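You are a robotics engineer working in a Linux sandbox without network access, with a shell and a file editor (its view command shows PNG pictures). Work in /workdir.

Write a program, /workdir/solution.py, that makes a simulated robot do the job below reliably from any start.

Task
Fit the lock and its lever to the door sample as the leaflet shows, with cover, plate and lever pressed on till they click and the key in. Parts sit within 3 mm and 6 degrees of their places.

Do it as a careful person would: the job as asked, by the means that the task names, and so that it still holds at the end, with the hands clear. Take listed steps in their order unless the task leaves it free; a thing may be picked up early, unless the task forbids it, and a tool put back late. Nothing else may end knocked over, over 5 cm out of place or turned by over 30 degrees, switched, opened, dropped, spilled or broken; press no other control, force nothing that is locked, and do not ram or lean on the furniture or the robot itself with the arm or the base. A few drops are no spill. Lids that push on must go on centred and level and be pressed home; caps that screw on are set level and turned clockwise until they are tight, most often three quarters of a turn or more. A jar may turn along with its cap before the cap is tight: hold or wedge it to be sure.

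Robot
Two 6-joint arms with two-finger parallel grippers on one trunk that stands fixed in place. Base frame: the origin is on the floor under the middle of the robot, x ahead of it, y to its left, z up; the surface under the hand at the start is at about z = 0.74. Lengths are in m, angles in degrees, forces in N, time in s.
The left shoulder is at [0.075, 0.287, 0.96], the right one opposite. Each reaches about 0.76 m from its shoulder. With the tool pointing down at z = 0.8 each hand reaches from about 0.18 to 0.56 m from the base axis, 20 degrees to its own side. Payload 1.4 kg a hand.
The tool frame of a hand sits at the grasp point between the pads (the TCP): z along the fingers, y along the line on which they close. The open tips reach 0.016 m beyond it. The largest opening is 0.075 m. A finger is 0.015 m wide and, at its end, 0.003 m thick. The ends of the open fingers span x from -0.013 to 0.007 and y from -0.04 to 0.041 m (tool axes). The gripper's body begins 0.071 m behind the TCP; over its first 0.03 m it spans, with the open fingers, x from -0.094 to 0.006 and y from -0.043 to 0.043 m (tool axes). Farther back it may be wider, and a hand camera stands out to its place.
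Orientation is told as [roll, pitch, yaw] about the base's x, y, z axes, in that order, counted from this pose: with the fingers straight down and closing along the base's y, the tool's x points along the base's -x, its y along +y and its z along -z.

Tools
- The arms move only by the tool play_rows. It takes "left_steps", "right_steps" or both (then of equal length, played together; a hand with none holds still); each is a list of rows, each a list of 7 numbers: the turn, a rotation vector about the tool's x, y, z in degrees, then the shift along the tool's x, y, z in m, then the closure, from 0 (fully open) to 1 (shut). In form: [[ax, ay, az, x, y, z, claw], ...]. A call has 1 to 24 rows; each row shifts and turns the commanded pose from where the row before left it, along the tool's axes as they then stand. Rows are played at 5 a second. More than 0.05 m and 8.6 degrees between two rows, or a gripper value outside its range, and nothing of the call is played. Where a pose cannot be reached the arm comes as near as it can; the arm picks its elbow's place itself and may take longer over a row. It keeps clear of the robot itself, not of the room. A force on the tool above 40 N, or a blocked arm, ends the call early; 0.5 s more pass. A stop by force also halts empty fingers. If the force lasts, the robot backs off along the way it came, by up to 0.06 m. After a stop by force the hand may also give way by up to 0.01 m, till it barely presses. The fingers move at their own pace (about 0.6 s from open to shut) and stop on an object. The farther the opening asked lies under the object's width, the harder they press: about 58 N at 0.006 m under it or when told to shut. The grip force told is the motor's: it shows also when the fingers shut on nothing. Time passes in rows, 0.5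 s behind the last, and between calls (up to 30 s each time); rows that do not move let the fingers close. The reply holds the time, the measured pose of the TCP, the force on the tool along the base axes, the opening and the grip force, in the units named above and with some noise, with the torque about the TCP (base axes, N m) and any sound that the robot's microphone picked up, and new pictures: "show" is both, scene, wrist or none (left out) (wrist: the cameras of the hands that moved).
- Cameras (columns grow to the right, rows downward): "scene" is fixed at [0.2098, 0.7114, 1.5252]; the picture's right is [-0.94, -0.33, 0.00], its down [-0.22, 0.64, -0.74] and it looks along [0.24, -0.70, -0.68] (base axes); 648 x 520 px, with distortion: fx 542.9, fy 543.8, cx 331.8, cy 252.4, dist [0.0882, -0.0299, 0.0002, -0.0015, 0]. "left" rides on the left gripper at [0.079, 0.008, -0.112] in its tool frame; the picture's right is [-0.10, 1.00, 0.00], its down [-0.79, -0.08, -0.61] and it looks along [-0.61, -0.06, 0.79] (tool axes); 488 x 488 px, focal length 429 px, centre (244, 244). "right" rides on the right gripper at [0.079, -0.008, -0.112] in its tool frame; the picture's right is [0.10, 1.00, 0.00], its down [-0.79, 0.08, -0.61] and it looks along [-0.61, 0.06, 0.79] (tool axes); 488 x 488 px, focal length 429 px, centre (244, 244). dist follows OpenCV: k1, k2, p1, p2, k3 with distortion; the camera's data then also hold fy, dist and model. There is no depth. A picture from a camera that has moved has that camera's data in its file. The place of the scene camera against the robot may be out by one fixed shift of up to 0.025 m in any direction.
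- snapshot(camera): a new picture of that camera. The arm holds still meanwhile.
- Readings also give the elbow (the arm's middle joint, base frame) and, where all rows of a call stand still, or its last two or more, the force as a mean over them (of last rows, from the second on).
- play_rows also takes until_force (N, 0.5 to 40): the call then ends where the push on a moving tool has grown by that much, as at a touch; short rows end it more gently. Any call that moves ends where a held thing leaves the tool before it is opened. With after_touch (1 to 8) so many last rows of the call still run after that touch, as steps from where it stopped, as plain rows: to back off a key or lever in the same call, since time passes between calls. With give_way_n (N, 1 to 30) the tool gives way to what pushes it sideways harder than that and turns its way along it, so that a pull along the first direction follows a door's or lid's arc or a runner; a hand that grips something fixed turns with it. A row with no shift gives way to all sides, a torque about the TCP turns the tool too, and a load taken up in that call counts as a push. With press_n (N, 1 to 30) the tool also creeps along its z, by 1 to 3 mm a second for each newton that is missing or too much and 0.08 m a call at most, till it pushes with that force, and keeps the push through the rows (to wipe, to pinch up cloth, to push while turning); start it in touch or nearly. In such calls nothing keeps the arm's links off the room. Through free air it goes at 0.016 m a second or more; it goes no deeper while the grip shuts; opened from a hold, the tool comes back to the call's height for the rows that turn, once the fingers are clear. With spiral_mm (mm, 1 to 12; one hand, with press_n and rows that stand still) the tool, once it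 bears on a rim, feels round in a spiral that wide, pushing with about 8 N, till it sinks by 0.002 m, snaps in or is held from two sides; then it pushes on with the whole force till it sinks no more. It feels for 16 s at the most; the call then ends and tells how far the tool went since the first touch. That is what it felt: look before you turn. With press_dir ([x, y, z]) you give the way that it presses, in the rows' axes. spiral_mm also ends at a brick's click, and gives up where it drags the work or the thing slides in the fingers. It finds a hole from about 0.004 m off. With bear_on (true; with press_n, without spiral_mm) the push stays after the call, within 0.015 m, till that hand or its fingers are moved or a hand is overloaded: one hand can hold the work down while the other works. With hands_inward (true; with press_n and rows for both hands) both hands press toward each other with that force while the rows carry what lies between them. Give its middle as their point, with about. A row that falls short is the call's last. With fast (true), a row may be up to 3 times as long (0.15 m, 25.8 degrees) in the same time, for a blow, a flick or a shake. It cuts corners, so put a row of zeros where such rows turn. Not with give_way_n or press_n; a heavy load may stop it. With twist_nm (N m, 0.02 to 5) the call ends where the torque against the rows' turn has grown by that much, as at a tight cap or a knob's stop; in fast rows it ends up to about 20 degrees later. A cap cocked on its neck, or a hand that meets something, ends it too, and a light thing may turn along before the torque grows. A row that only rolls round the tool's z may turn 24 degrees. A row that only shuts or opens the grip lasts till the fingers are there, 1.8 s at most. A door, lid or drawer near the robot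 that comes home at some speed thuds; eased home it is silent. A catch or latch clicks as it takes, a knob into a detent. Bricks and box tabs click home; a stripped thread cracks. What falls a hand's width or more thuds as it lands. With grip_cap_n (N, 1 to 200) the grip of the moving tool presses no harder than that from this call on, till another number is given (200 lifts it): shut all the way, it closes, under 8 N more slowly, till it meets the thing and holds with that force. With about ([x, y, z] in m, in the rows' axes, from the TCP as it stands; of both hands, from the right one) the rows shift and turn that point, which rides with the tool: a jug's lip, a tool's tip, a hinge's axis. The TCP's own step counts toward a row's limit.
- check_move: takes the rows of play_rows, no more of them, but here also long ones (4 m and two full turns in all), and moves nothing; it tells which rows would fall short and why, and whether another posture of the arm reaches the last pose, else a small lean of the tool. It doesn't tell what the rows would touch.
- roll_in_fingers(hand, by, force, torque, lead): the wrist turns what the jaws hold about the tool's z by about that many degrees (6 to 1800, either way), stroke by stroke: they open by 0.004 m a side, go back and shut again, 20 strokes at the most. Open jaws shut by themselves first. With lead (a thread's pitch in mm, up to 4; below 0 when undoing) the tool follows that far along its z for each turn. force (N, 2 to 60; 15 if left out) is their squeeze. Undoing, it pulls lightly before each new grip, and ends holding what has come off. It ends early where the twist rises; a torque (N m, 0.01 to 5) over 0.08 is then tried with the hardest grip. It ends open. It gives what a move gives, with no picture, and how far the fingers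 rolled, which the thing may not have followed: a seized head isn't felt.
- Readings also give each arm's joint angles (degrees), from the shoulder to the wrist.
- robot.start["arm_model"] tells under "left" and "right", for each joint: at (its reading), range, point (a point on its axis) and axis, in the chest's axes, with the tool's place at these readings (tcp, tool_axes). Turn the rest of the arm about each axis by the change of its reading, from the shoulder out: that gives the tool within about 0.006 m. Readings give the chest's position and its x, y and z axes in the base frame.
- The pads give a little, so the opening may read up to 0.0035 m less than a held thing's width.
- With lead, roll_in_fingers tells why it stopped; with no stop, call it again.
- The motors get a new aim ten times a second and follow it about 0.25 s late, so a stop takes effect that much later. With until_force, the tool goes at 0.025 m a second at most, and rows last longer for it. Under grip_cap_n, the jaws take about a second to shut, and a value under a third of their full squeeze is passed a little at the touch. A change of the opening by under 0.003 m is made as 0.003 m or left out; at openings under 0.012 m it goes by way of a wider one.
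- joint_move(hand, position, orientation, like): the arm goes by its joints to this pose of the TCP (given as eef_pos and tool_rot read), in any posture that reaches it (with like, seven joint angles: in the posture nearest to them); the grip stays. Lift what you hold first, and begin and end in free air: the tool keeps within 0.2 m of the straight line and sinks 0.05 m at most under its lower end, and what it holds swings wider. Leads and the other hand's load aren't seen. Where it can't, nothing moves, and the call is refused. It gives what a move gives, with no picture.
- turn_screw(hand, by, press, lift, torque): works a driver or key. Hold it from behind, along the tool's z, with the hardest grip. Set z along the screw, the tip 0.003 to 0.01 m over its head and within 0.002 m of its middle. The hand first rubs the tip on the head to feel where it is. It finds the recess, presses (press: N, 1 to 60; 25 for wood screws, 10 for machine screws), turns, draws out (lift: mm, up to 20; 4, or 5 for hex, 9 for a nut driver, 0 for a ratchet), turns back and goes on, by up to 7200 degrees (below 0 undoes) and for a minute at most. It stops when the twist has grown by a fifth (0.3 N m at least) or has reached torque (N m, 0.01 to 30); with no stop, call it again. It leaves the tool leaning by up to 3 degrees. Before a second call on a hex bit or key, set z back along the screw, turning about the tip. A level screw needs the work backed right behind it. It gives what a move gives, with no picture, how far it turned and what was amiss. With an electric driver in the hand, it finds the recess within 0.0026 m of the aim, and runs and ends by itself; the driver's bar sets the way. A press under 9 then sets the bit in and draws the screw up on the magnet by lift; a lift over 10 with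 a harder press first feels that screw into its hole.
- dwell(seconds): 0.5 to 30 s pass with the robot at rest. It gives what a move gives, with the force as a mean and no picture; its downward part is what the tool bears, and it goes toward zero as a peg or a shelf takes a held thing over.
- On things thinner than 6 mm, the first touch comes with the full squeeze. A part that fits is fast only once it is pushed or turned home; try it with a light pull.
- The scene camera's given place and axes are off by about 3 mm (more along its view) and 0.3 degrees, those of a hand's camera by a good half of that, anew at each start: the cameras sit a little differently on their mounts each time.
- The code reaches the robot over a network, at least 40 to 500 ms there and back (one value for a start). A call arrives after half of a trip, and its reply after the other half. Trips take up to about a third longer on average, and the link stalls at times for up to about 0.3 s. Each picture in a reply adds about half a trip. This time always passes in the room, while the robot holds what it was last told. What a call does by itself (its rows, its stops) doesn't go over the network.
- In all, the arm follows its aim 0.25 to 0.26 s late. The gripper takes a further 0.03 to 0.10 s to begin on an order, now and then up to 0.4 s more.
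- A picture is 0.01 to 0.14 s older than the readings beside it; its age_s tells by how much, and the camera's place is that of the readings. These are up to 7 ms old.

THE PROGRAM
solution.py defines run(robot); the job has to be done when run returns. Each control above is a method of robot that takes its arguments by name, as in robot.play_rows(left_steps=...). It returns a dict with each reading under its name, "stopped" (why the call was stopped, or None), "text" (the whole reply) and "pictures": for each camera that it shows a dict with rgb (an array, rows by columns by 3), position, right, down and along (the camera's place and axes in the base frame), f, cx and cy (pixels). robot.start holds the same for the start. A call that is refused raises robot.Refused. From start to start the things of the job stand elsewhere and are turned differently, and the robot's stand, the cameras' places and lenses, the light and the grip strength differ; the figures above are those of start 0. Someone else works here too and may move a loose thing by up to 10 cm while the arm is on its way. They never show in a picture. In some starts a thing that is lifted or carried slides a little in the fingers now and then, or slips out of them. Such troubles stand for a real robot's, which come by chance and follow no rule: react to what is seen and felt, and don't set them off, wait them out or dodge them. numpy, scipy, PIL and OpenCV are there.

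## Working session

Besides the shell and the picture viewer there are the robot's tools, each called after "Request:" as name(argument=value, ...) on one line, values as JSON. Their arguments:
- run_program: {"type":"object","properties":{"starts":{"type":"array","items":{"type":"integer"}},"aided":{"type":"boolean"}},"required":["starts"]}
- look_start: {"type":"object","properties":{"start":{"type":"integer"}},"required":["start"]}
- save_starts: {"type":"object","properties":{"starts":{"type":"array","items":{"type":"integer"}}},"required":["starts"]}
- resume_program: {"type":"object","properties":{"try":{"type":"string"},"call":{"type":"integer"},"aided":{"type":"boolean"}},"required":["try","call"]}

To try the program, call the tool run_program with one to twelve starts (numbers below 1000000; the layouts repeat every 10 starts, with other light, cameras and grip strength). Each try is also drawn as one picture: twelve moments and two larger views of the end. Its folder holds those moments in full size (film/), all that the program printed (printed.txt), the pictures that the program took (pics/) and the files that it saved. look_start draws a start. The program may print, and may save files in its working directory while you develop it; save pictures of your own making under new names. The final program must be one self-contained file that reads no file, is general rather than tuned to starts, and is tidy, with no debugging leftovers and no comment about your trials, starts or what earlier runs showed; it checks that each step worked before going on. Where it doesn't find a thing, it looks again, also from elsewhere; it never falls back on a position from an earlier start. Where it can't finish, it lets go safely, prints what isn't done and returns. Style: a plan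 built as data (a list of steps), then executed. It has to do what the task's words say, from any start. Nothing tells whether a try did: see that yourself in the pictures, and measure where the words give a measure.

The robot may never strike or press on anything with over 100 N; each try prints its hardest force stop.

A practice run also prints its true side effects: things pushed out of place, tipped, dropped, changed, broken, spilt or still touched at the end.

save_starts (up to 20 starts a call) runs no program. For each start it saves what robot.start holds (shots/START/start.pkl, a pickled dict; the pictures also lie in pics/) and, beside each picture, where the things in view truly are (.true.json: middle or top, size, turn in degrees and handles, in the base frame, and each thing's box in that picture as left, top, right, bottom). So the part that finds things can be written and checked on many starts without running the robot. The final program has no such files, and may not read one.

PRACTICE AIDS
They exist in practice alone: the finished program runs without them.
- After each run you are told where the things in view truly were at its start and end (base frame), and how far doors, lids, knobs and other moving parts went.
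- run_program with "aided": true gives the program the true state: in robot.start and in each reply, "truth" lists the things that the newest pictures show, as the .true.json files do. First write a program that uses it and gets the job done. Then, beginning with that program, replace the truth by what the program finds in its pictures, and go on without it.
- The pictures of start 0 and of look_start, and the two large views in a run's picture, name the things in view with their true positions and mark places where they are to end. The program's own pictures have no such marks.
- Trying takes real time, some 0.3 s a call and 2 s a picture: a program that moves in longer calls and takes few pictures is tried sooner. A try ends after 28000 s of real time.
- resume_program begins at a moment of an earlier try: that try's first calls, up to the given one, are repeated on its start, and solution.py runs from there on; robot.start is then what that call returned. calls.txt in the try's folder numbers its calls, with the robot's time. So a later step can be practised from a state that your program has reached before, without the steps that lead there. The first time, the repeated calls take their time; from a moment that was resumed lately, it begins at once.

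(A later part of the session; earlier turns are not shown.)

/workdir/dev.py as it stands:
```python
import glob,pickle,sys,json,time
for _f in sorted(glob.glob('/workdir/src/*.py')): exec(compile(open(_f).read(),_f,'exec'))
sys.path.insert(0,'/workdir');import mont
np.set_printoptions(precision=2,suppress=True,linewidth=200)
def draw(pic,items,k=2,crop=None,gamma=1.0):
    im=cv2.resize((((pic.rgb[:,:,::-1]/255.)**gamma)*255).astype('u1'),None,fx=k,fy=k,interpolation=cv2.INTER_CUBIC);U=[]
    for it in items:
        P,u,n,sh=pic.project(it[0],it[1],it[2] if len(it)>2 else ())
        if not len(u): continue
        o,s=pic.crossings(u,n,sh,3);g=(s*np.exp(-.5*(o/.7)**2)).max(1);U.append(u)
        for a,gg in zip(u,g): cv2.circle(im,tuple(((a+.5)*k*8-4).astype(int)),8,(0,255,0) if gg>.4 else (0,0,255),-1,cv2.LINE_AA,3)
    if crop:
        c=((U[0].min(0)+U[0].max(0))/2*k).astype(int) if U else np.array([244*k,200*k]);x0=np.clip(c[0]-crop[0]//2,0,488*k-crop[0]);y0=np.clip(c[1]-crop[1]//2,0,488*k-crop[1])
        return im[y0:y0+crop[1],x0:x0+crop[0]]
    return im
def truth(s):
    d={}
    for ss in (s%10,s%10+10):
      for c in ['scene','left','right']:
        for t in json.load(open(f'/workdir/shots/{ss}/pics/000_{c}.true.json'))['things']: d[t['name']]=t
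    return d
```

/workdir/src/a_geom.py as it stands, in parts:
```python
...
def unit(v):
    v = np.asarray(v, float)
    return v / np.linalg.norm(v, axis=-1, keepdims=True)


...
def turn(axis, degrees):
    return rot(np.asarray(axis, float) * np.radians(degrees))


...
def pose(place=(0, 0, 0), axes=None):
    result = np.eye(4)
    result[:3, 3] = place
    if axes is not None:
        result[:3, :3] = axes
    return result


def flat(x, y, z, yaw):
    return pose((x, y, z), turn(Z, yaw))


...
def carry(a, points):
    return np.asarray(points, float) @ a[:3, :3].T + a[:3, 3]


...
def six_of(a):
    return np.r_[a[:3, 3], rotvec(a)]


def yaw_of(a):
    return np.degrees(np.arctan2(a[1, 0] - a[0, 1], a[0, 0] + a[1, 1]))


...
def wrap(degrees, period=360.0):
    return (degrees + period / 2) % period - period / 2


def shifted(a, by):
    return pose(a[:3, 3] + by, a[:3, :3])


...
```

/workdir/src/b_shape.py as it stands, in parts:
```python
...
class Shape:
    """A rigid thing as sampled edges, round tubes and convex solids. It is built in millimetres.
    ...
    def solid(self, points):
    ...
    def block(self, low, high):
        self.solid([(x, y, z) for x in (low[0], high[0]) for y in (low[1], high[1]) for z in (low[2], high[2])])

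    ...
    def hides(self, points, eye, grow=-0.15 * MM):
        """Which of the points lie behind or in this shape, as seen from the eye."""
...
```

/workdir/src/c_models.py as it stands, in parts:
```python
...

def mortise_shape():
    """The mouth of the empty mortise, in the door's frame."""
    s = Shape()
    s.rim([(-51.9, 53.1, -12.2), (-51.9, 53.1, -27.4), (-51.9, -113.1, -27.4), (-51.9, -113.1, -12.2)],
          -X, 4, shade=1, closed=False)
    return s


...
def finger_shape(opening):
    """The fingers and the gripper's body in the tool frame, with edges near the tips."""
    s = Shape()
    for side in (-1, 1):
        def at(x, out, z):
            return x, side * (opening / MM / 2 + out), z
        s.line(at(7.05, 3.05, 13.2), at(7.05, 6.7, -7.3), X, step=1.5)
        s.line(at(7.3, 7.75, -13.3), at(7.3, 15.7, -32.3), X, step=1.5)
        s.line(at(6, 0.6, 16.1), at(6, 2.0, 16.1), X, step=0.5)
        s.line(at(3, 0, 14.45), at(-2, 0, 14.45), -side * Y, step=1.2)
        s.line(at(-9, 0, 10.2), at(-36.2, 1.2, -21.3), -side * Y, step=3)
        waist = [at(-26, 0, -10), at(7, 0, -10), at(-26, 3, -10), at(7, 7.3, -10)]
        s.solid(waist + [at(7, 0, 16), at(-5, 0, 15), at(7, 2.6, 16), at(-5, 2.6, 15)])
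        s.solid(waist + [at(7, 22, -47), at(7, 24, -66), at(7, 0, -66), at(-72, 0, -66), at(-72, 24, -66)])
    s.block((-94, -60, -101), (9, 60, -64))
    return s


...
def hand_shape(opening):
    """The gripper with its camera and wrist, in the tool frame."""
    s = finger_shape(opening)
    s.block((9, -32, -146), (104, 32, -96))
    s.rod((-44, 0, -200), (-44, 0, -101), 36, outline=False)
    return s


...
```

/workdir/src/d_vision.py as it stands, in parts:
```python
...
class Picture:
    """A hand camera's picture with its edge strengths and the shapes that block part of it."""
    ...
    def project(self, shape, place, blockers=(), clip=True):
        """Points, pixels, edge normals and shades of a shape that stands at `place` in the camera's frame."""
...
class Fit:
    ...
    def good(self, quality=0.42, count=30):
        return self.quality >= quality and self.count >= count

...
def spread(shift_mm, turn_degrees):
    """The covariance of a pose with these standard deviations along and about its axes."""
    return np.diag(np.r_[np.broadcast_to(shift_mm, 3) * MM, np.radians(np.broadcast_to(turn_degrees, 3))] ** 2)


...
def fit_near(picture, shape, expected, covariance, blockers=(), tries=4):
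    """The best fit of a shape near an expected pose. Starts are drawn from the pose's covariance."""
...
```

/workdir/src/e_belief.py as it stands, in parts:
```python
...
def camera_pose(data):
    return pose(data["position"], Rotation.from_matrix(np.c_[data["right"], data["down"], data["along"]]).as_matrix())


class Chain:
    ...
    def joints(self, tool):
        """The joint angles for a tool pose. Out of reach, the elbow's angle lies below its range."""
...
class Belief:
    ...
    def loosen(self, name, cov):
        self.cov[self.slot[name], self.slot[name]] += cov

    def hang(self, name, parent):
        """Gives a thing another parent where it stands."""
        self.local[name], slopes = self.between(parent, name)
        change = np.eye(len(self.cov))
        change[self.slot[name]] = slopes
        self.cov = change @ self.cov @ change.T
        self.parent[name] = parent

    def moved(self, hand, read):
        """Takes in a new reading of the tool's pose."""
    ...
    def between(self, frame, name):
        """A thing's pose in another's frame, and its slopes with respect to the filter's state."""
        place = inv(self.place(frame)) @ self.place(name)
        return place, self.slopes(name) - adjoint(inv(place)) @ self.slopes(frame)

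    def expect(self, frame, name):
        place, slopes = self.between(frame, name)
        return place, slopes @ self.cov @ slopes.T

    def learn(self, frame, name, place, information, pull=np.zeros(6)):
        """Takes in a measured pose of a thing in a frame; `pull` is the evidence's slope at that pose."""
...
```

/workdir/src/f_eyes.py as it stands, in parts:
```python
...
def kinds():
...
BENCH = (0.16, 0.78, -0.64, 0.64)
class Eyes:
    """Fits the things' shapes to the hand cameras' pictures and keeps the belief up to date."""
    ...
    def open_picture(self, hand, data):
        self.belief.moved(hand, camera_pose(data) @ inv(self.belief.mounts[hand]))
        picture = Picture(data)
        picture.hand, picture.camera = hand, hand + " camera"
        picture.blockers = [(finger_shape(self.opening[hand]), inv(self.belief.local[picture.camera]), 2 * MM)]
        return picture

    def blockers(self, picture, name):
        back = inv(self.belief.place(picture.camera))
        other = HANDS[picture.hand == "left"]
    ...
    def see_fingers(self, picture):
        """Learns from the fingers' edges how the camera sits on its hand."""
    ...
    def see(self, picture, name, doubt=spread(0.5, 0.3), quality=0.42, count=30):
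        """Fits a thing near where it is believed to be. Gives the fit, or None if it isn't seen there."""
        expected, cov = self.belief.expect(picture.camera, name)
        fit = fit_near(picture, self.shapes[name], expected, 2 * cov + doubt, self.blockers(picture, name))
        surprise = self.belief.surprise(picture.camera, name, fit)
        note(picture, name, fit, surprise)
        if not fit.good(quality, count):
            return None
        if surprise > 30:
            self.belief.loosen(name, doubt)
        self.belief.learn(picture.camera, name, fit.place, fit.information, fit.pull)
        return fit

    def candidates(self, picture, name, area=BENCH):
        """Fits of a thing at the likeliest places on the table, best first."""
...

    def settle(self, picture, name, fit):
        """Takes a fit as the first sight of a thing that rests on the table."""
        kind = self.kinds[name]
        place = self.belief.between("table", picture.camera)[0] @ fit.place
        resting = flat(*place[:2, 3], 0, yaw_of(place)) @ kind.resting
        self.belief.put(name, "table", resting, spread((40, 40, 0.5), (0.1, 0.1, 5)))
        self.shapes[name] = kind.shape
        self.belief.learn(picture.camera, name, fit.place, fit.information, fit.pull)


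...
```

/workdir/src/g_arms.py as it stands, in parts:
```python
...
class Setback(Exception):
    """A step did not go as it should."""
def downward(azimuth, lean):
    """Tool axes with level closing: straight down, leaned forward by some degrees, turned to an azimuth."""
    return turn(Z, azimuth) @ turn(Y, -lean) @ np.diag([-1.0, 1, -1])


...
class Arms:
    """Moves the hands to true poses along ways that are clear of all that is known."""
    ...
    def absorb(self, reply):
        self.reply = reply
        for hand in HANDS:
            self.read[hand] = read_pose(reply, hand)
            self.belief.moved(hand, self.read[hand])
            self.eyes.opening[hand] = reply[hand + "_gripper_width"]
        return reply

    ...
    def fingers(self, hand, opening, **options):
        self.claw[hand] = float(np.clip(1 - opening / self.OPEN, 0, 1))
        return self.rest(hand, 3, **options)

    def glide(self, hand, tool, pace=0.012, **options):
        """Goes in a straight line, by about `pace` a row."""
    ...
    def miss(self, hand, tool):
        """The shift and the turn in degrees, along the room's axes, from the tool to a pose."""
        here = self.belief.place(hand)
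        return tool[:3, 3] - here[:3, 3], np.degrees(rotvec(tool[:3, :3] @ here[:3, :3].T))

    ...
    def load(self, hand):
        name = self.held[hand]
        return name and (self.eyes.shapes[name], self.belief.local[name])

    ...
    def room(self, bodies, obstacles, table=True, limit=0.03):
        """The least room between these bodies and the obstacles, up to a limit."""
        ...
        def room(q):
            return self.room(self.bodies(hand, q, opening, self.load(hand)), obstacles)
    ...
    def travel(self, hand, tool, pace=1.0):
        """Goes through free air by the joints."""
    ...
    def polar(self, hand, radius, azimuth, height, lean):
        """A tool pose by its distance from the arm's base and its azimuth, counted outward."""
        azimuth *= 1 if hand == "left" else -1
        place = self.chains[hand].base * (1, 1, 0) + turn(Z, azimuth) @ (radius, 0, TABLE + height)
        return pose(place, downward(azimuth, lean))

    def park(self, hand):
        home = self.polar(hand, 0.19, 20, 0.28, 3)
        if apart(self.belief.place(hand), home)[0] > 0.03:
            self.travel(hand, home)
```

View /workdir/tmp/a.png

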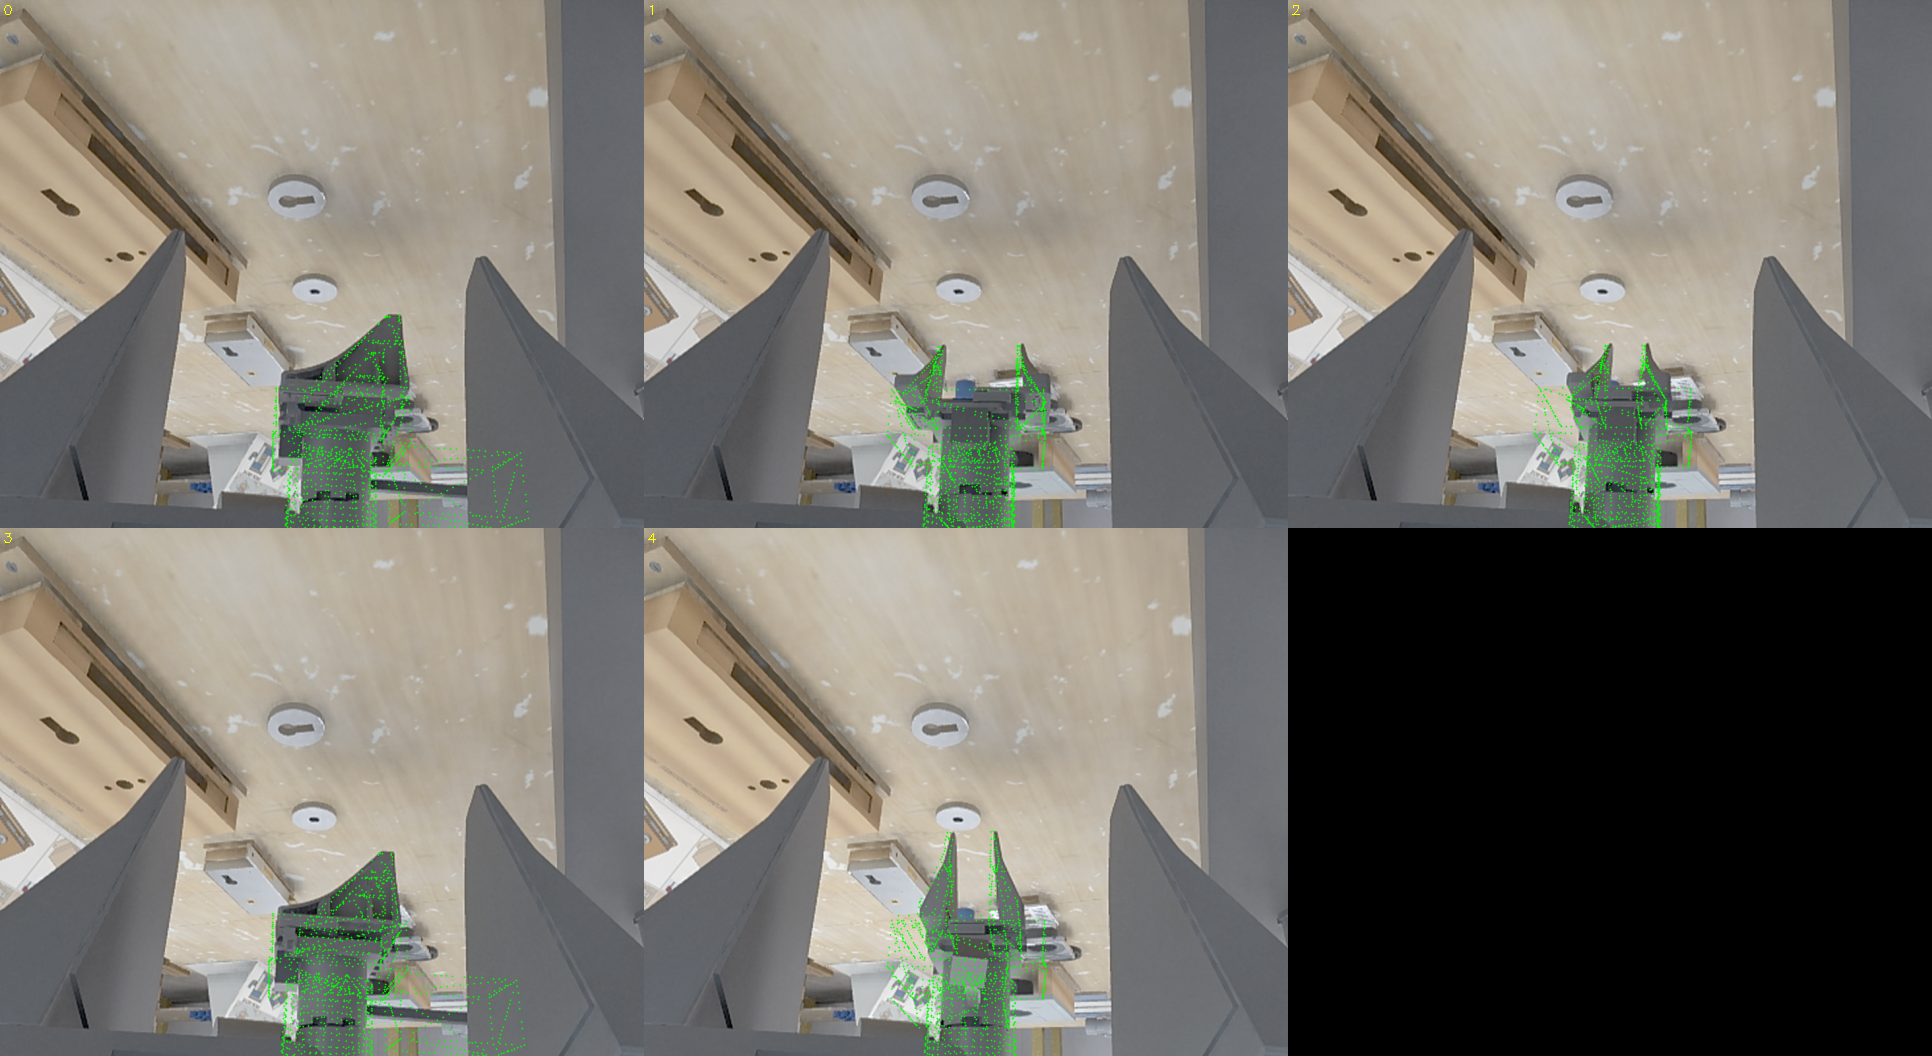

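```bash
cd /workdir && python3 - <<'E'
s=open('src/c_models.py').read()
s=s.replace('''        s.solid(waist + [at(7, 22, -47), at(7, 24, -66), at(7, 0, -66), at(-72, 0, -66), at(-72, 24, -66)])
    s.block((-94, -60, -101), (9, 60, -64))
''','''        s.solid(waist + [at(7, 22, -47), at(7, 24, -66), at(7, 0, -66), at(-76, 0, -66), at(-76, 24, -66)])
        s.solid([at(x, out, z) for out in (0, 24) for x, z in ((-55, -48), (-94, -60), (-94, -72), (-55, -72))])
    s.block((-94, -43, -101), (9, 43, -64))
''').replace("s.block((9, -32, -146), (104, 32, -96))","s.block((-9, -25, -146), (56, 25, -122))\n    s.block((56, -32, -146), (102, 32, -97))").replace("(-44, 0, -101), 36,","(-44, 0, -101), 33,")
s=s.replace('''def mortise_shape():''','''def stand_shape():
    """The blocks and the base plate under the door sample, in the door's frame."""
    s = Shape()
    s.block((-60, -192, -66), (99, 133, -58))
    s.block((-55, -169, -58), (94, 110, -40))
    return s


def rest_shape():
    """The lock's rest, in the frame of the lock that lies on it."""
    s = Shape()
    s.block((-47, -120, -31), (25, 60, -7.3))
    return s


def mortise_shape():''')
open('src/c_models.py','w').write(s)
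s=open('src/f_eyes.py').read()
i=s.index('    def settle(self')
s=s[:i]+'''    def convincing(self, name, fit):
        holes = name == "cylinder" or (fit.holes or 0) > 0.66
        return fit.good(*self.kinds[name].least) and holes

    def add(self, name, shape, parent, local, cov):
        self.belief.put(name, parent, local, cov)
        self.shapes[name] = shape

    def settle(self, picture, name, fit):
        """Takes a fit as the first sight of a thing that rests on the table."""
        kind = self.kinds[name]
        place = self.belief.between("table", picture.camera)[0] @ fit.place
        resting = flat(*place[:2, 3], 0, yaw_of(place)) @ kind.resting
        self.add(name, kind.shape, "table", resting, spread((40, 40, 1.5 if name == "door" else 0.4), (0.1, 0.1, 5)))
        self.belief.learn(picture.camera, name, fit.place, fit.information, fit.pull)


def note(*what):
    pass
'''
s=s.replace('''        self.belief.moved(hand, camera_pose(data) @ inv(self.belief.mounts[hand]))
        picture = Picture(data)
        picture.hand, picture.camera = hand, hand + " camera"
        picture.blockers = [(finger_shape(self.opening[hand]), inv(self.belief.local[picture.camera]), 2 * MM)]
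        return picture
''','''        picture = Picture(data)
        picture.hand, picture.camera = hand, hand + " camera"
        picture.read = camera_pose(data) @ inv(self.belief.mounts[hand])
        picture.blockers = [(finger_shape(self.opening[hand]), inv(self.belief.local[picture.camera]), 1.5 * MM)]
        self.belief.moved(hand, picture.read)
        return picture
''')
s=s.replace('''        expected, cov = self.belief.expect(picture.camera, name)
        fit = fit_near(picture, self.shapes[name], expected, 2 * cov + doubt, self.blockers(picture, name))
''','''        expected, cov = self.belief.expect(picture.camera, name)
        shape, blockers = self.shapes[name], self.blockers(picture, name)
        if len(picture.project(shape, expected, blockers)[0]) < 0.8 * count:
            return None
        fit = fit_near(picture, shape, expected, 2 * cov + doubt, blockers)
''')
open('src/f_eyes.py','w').write(s)
E
cat > src/h_parts.py <<'E'


# ---------------------------------------------------------------- the parts, their seats and their grips

class Grip:
    """A way to hold a part: the tool's pose in the part's frame and the point between the pads."""

    def __init__(self, tool, point, width, cost, squares):
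        self.tool, self.point, self.width, self.cost = tool, np.array(point) * MM, width * MM, cost
        self.squares = squares


def grips_from_above(point, width, azimuths, cost=0.0, squares=False, ahead=2.0, leans=range(-15, 50, 5)):
    """Grips with level closing that bring the fingertips' lowest corner down to a point."""
    found = []
    for azimuth in azimuths:
        for lean in leans:
            axes = downward(azimuth, lean)
            corner = min(((7, 0, 16), (-5, 0, 15)), key=lambda tip: (axes @ tip)[2])
            place = np.add(point, turn(Z, azimuth) @ X * -ahead * np.sign(lean + 5)) - axes @ corner
            found.append(Grip(pose(place * MM, axes), point, width, cost + 0.12 * abs(lean - 5), squares))
    return found


def lock_grips():
    """Grips from the front across the forend's height, as level as the table allows."""
    found = []
    for dip in range(14, 29, 2):
        for swing in range(-36, 37, 6):
            for side in (-1, 1):
                axes = turn(Y, dip) @ turn(Z, swing) @ np.c_[side * Y, side * Z, X]
                front = max(((7, 0, 16), (-5, 0, 15)), key=lambda tip: (axes @ tip)[0])
                sine, cosine = np.sin(np.radians(dip)), np.cos(np.radians(dip))
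                reach = min(2.8 / sine, 11) - 9.8 * sine + 1.5
                place = (-53.5, -30, 0) + reach * turn(Y, dip) @ X - axes @ front
                cost = 1.5 * (dip - 14) + 0.06 * abs(swing + 10 * side)
                found.append(Grip(pose(place * MM, axes), (-53.5, -30, 0), 19.6 * cosine + 3 * sine, cost, False))
    return found


class Part:
    """A part's seat in the door's frame, in millimetres, and how it gets there."""

    def __init__(self, name, seat, engaged, lift, grips, turns=(0,), way=-Z, slack=14):
        self.name, self.seat, self.grips, self.turns, self.way = name, pose(np.array(seat) * MM), grips, turns, way
        self.engaged, self.lift, self.slack = engaged * MM, lift * MM, slack * MM


def parts():
    all_round = range(0, 360, 15)
    return {part.name: part for part in [
        Part("lock", (0, 0, -19.8), 80, 30, lock_grips(), way=X, slack=12),
        Part("cylinder", (0, -72, 13.4), 54.6, 15,
             grips_from_above((0, -3, -10.5), 17, (90, 270))
             + grips_from_above((0, -8, -10.5), 33, (0, 180), 3)),
        Part("spindle", (0, 0, 30), 62, 32, grips_from_above((0, 0, -18), 8, (0,), squares=True), range(0, 360, 90)),
        Part("rose", (0, 0, 7.7), 39, 18, grips_from_above((0, 0, -6), 50, all_round), (0, 180), slack=20),
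        Part("cover", (0, 0, 9), 30, 12, grips_from_above((0, 0, -7), 54, all_round), all_round, slack=20),
        Part("plate", (0, -80.1, 8.9), 13.4, 12, grips_from_above((0, 0, -7), 54, all_round), slack=20),
        Part("lever", (0, 0, 9), 21, 32, grips_from_above((0, 0, 28), 19, (0, 180))),
        Part("key", (0, -72, 40), 30, 32,
             grips_from_above((0, 0, -16), 5.2, (90, 270), squares=True)
             + grips_from_above((0, 0, -16), 24.6, (0, 180), 3)),
    ]}


ON_HOLDER = {"spindle": (spindle_shape, (-40, 75, 67)), "rose": (rose_shape, (30, 60, 7.7)),
             "lever": (lever_shape, (20, -60, 0.3)), "key": (key_shape, (-40, -60, 30))}
E
cat > src/i_search.py <<'E'


# ---------------------------------------------------------------- looking

class Lookout:
    """Takes the cameras to where they see what is wanted."""

    SURVEY = [(0.33, -35, 0.33, 20), (0.42, -33, 0.26, 24), (0.2, -40, 0.27, 3), (0.2, 10, 0.27, 3), (0.33, 8, 0.33, 20)]
    FARTHER = [(0.3, 25, 0.3, 8), (0.42, 20, 0.3, 18), (0.42, -8, 0.3, 18), (0.14, -15, 0.3, -5), (0.22, 50, 0.3, 0),
               (0.3, -60, 0.3, 8), (0.28, -15, 0.24, 5)]

    def __init__(self, arms):
        self.arms, self.eyes, self.belief = arms, arms.eyes, arms.belief
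        self.calibrated = set()

    def landmarks(self, picture):
        for name in ("door", "holder"):
            if name in self.eyes.shapes:
                self.eyes.see(picture, name, quality=0.5, count=90)

    def look(self, hand, *names, **options):
        """Takes a picture and fits the landmarks and the named things. Gives the last one's fit."""
        picture = self.arms.picture(hand)
        self.landmarks(picture)
        return [None, *[self.eyes.see(picture, name, **options) for name in names]][-1]

    def calibrate(self, picture):
        """Ties an arm's errors to the door sample by a first sight of it."""
        self.eyes.see_fingers(picture)
        fits = self.eyes.candidates(picture, "door", (0.4, 0.72, -0.2, 0.2))
        if not fits or not self.eyes.convincing("door", fits[0]):
            return
        if "door" in self.eyes.shapes:
            self.belief.learn(picture.camera, "door", fits[0].place, fits[0].information, fits[0].pull)
        else:
            self.eyes.settle(picture, "door", fits[0])
            self.eyes.add("stand", stand_shape(), "door", np.eye(4), spread(0, 0))
        self.calibrated.add(picture.hand)

    def spot(self, picture, name, area=BENCH):
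        """Searches a picture for a thing that rests on the table and enters it if it is there."""
        fits = [fit for fit in self.eyes.candidates(picture, name, area) if self.eyes.convincing(name, fit)]
        note(picture, name, fits[0] if fits else Fit(np.eye(4)), -1)
        if not fits:
            return False
        self.eyes.settle(picture, name, fits[0])
        if name == "lock":
            self.eyes.add("rest", rest_shape(), "table", self.belief.local[name], spread(0, 0))
        if name == "holder":
            for key, (shape, place) in ON_HOLDER.items():
                if self.belief.parent.get(key, "holder") == "holder":
                    self.eyes.add(key, shape(), "holder", pose(np.array(place) * MM), spread(0.6, 1.5))
        return True

    def survey(self, names):
        """Looks round with both hands till all these things are found."""
        for views in (self.SURVEY, self.FARTHER):
            for hand in HANDS:
                if self.arms.held[hand]:
                    continue
                for view in views:
                    if len(self.calibrated) == 2 and all(name in self.eyes.shapes for name in names):
                        break
                    self.arms.travel(hand, self.arms.polar(hand, *view))
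                    picture = self.arms.picture(hand)
                    if hand not in self.calibrated:
                        self.calibrate(picture)
                    else:
                        self.landmarks(picture)
                    for name in names if hand in self.calibrated else ():
                        if name not in self.eyes.shapes:
                            self.spot(picture, name)
                        elif name != "holder":
                            self.eyes.see(picture, name, quality=0.55, count=self.eyes.kinds[name].least[1])
                self.arms.park(hand)
        missing = [name for name in ("door", *names) if name not in self.eyes.shapes]
        if missing or len(self.calibrated) < 2:
            raise Setback("could not find the " + ", ".join(missing or ["door"]))

    def viewpoint(self, hand, target, avoid=(), distance=0.21, elevation=55, azimuth=None, margin=0.025):
        """A tool pose from which the hand's camera sees a point above its fingers, clear of what is to be avoided."""
        arms = self.arms
        inward = target - arms.chains[hand].base
        facing = np.degrees(np.arctan2(inward[1], inward[0]))
        wanted = facing if azimuth is None else azimuth
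        aim = turn(X, -np.degrees(np.arctan(115 / 429)))
        options = []
        for far in distance + np.array([0, 0.04, 0.08, 0.14]):
            for steep in range(20, 86, 8):
                for round_ in facing + np.arange(-100, 101, 12.5):
                    sight = turn(Z, round_) @ turn(Y, steep)
                    axes = sight @ np.c_[Y, Z, X] @ aim
                    tool = pose(target - far * sight[:, 0], axes) @ inv(self.belief.local[hand + " camera"])
                    if arms.margin(hand, tool) > 5:
                        cost = (far - distance) * 400 + 0.7 * abs(steep - elevation) + 0.4 * abs(wrap(round_ - wanted))
                        options.append((cost, tool))
        obstacles = arms.obstacles(hand) + list(avoid)
        for _, tool in sorted(options, key=lambda option: option[0]):
            eye = (tool @ self.belief.local[hand + " camera"])[:3, 3]
            near = target + 0.03 * unit(eye - target) + 0.008 * np.vstack([np.eye(3), -np.eye(3)])
            if any(shape.hides(carry(inv(place), near), carry(inv(place), eye)).sum() > 1 for shape, place in obstacles):
                continue
            bodies = arms.bodies(hand, arms.chains[hand].joints(tool), arms.OPEN, None)
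            if arms.room(bodies, obstacles, limit=margin) >= margin:
                return tool
        return None
E
cat > src/j_job.py <<'E'


# ---------------------------------------------------------------- the job

class Choice:
    """A hand, a grip and the pose that the part is to be brought to."""

    def __init__(self, cost, hand, grip, goal):
        self.cost, self.hand, self.grip, self.goal = cost, hand, grip, goal


class Fitter:
    def __init__(self, robot):
        self.eyes = Eyes(robot.start)
        self.arms = Arms(robot, self.eyes)
        self.lookout = Lookout(self.arms)
        self.belief = self.eyes.belief
        self.parts = parts()

    def survey(self):
        for hand in HANDS:
            self.arms.park(hand)
        self.lookout.survey(["holder", "lock", "cylinder", "plate", "cover"])

    # -- planning

    def pick_poses(self, part, grip, place):
        """The tool's poses for taking a part that stands at a place: coming near, holding, lifted."""
        tool = place @ grip.tool
        return [shifted(tool, -0.04 * place[:3, :3] @ part.way + 0.01 * Z), tool, shifted(tool, (part.lift + 0.008) * Z)]

    def seat_poses(self, part, grip, seat):
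        """The tool's poses for fitting a part: before its seat and in it."""
        door = self.belief.place("door")
        return [door @ shifted(seat, -back * part.way) @ grip.tool for back in (part.engaged + 0.016, 0)]

    def strain(self, hand, poses):
        """A cost for nearing the joints' limits, without bound beyond them."""
        margin = min(self.arms.margin(hand, tool) for tool in poses)
        return np.inf if margin < 3 else 40 / margin

    def crowding(self, hand, part, grip, poses, without):
        """A cost for coming near other things, without bound at a touch."""
        obstacles = self.arms.obstacles(hand, without)
        least = 0.015
        for tool in poses:
            (gripper, place), forearm = self.arms.bodies(hand, self.arms.chains[hand].joints(tool), grip.width + part.slack, None)
            height = carry(place, gripper.cloud[gripper.cloud[:, 2] < -0.012])[:, 2].min() - self.belief.place("table")[2, 3]
            least = min(least, height + 0.003, self.arms.room([forearm], obstacles, limit=least),
                        self.arms.room([(gripper, place)], obstacles, False, least))
        return np.inf if least < 0.004 else 0.05 / least

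    def choose(self, part, place):
        """The best way to bring a part from a place straight to its seat, or None."""
        options = []
        for hand in HANDS:
            for grip in part.grips:
                picking = self.pick_poses(part, grip, place)
                cost = grip.cost + self.strain(hand, picking)
                for spin in part.turns if cost < np.inf else ():
                    seat = part.seat @ flat(0, 0, 0, spin)
                    options.append(Choice(cost + self.strain(hand, self.seat_poses(part, grip, seat)), hand, grip, seat))
        best = Choice(np.inf, None, None, None)
        for option in sorted(options, key=lambda option: option.cost):
            if option.cost + 3 >= best.cost:
                break
            own = (part.name, self.belief.parent[part.name], "rest" if part.name == "lock" else None)
            option.cost += self.crowding(option.hand, part, option.grip, self.pick_poses(part, option.grip, place), own)
            best = min(best, option, key=lambda choice: choice.cost)
        return best if best.hand else None

    # -- taking

    def settle(self, hand, aim, way, within=0.0008, along=0.003, tries=5):
        """Brings the tool to the pose that `aim` gives, closely across a direction and loosely along it."""
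        for _ in range(tries):
            shift, spin = self.arms.miss(hand, aim())
            note("settle", shift / MM, spin)
            if np.linalg.norm(shift - way * (shift @ way)) < within and abs(shift @ way) < along and np.abs(spin).max() < 0.5:
                return
            self.arms.glide(hand, aim())

    def take(self, part, hand, grip):
        arms, belief, name = self.arms, self.belief, part.name

        def aim(back=0.0):
            return belief.place(name) @ shifted(grip.tool, -back * part.way)
        way = belief.place(name)[:3, :3] @ part.way
        arms.claw[hand] = max(0, 1 - (grip.width + part.slack) / arms.OPEN)
        arms.travel(hand, self.pick_poses(part, grip, belief.place(name))[0])
        if not self.lookout.look(hand, name):
            raise Setback("the %s is not where it was" % name)
        arms.glide(hand, aim(0.022))
        self.settle(hand, lambda: aim(0.022), way, 0.002, 0.005)
        self.lookout.look(hand, name)
        arms.glide(hand, aim(0.004))
        self.settle(hand, aim, way, 0.0015, 0.001)
        self.lookout.look(hand, name)
        note("grip", six_of(inv(grip.tool) @ belief.between(name, hand)[0]))
        belief.hang(name, hand)
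        arms.held[hand] = name
        reply = arms.fingers(hand, 0)
        note("closed", reply[hand + "_gripper_width"], grip.width, reply[hand + "_gripper_force"])
        belief.loosen(name, spread(1.5, 3))
        self.lookout.look(hand, name)
        arms.glide(hand, shifted(belief.place(hand), (part.lift + 0.008) * Z), 0.008)
        belief.loosen(name, spread(1, 5))
        self.lookout.look(hand, name)
        note("in hand", six_of(inv(grip.tool) @ belief.between(name, hand)[0]))
E
cat > harness.py <<'E'
# development harness: logging, annotated pictures, checkpoints
import os
np.set_printoptions(precision=2,suppress=True,linewidth=250)
class Dev: job=None;calls=0;last=None;n=0;items=[];t=0
def flush_pic():
    if Dev.last is not None:
        os.makedirs('dbg',exist_ok=True);cv2.imwrite('dbg/%03d.jpg'%Dev.last.n,draw(Dev.last,Dev.items,2,None,0.75),[1,88]);Dev.last=None
def log(*a):
    with open('log.txt','a') as f: print('%5.1f'%Dev.t,*a,file=f)
def note(*w):
    if isinstance(w[0],Picture):
        p,name,fit,s=w;E=Dev.job.eyes
        if Dev.last is not p: flush_pic();Dev.last=p;Dev.items=[]
        if fit.count:
            Dev.items.append((E.shapes.get(name) or E.kinds[name].shape,fit.place,E.blockers(p,name)))
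            d=six_of(inv(E.belief.between(p.camera,name)[0])@fit.place)*np.r_[[1e3]*3,[57.3]*3] if s>=0 else ''
            log('  pic',p.n,p.hand[0],name,fit,'s%.0f'%s,np.round(d,1) if s>=0 else 'NEW')
    else: log(*[np.round(x*np.r_[[1e3]*3,[57.3]*3],1) if isinstance(x,np.ndarray) and x.shape==(6,) else np.round(x,1) if isinstance(x,np.ndarray) else x for x in w])
class Spy:
    def __init__(s,robot): s.r=robot;s.start=robot.start;s.Refused=robot.Refused
    def __getattr__(s,k):
        def call(**kw):
            r=getattr(s.r,k)(**kw);Dev.calls+=1;Dev.t=r.get('time_s',Dev.t)
            extra=[l for l in r['text'].split('\n') if not l.startswith(('time_s','left_','right_','chest','left joints','right joints'))]
            opts={a:b for a,b in kw.items() if not a.endswith('_steps') and a not in('camera','press_dir')}
            if k!='snapshot' and (extra or opts or r['stopped']):
                h='left' if 'left_steps' in kw or kw.get('hand')=='left' else 'right'
                log('CALL',Dev.calls,k,opts,'F',r.get(h+'_force'),' | '.join(extra)[:400])
            if k=='snapshot':
                Dev.n+=1;os.makedirs('raw',exist_ok=True)
            return r
        return call
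_open=Eyes.open_picture
def _op(self,hand,data):
    p=_open(self,hand,data);p.n=Dev.n
    if Dev.last is not None: flush_pic()
    Dev.last=p;Dev.items=[]
    pickle.dump((hand,data,state(Dev.job)),open('raw/%03d.pkl'%p.n,'wb'))
    return p
Eyes.open_picture=_op
def state(job):
    b=dict(job.belief.__dict__);b.pop('chains')
    plain=lambda o:{k:v for k,v in o.__dict__.items() if k not in('eyes','arms','lookout','belief','parts','robot','chains','kinds','shapes','reply')}
    return dict(b=b,shapes={k:(v.__dict__) for k,v in job.eyes.shapes.items()} if False else list(job.eyes.shapes),e=plain(job.eyes),a=plain(job.arms),l=plain(job.lookout),j=plain(job),start=Dev.start,calls=Dev.calls,n=Dev.n)
def restore(S,robot=None):
    class R: start=S['start']
    job=Fitter(R);job.belief.__dict__.update(S['b']);job.eyes.__dict__.update(S['e']);job.arms.__dict__.update(S['a']);job.lookout.__dict__.update(S['l']);job.__dict__.update(S['j'])
    for k in S['shapes']: job.eyes.shapes[k]=job.eyes.kinds[k].shape if k in job.eyes.kinds else globals()[k+'_shape']()
    Dev.start=S['start'];Dev.job=job
    if robot: job.arms.robot=robot;job.arms.absorb(robot.start);Dev.calls=S['calls'];Dev.n=S['n']
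    return job
def checkpoint(job,tag):
    job.arms.absorb(job.arms.robot.dwell(seconds=0.5));S=state(job);S['tag']=tag
    pickle.dump(S,open('ck_%d.pkl'%Dev.calls,'wb'));log('CHECKPOINT',Dev.calls,tag)
def begin(robot):
    spy=Spy(robot)
    if robot.start['time_s']>0:
        f=open('/workdir/resume.txt').read().strip();S=pickle.load(open('/workdir/runs/'+f,'rb'));return restore(S,spy),S['tag']
    Dev.start={k:v for k,v in robot.start.items() if k!='pictures'};Dev.start['pictures']={h:{k:v for k,v in robot.start['pictures'][h].items() if k!='rgb'} for h in HANDS}
    Dev.job=Fitter(spy);return Dev.job,None
E
cat > solution.py <<'E'
exec(open('/workdir/dev.py').read());exec(open('/workdir/harness.py').read())
def run(robot):
    job,tag=begin(robot)
    try:
        job.survey();checkpoint(job,'survey')
        for n,part in job.parts.items():
            t=time.time();c=job.choose(part,job.belief.place(n));P=job.belief.place(n)
            log('PLAN',n,P[:3,3]*1e3,'%.0f'%yaw_of(P),c and (c.hand,round(c.cost,1),round(c.grip.cost,1),c.grip.tool[:3,2],c.grip.tool[:3,0]),'%.1fs'%(time.time()-t))
    finally: flush_pic()
E
```

```text
(no output)
```

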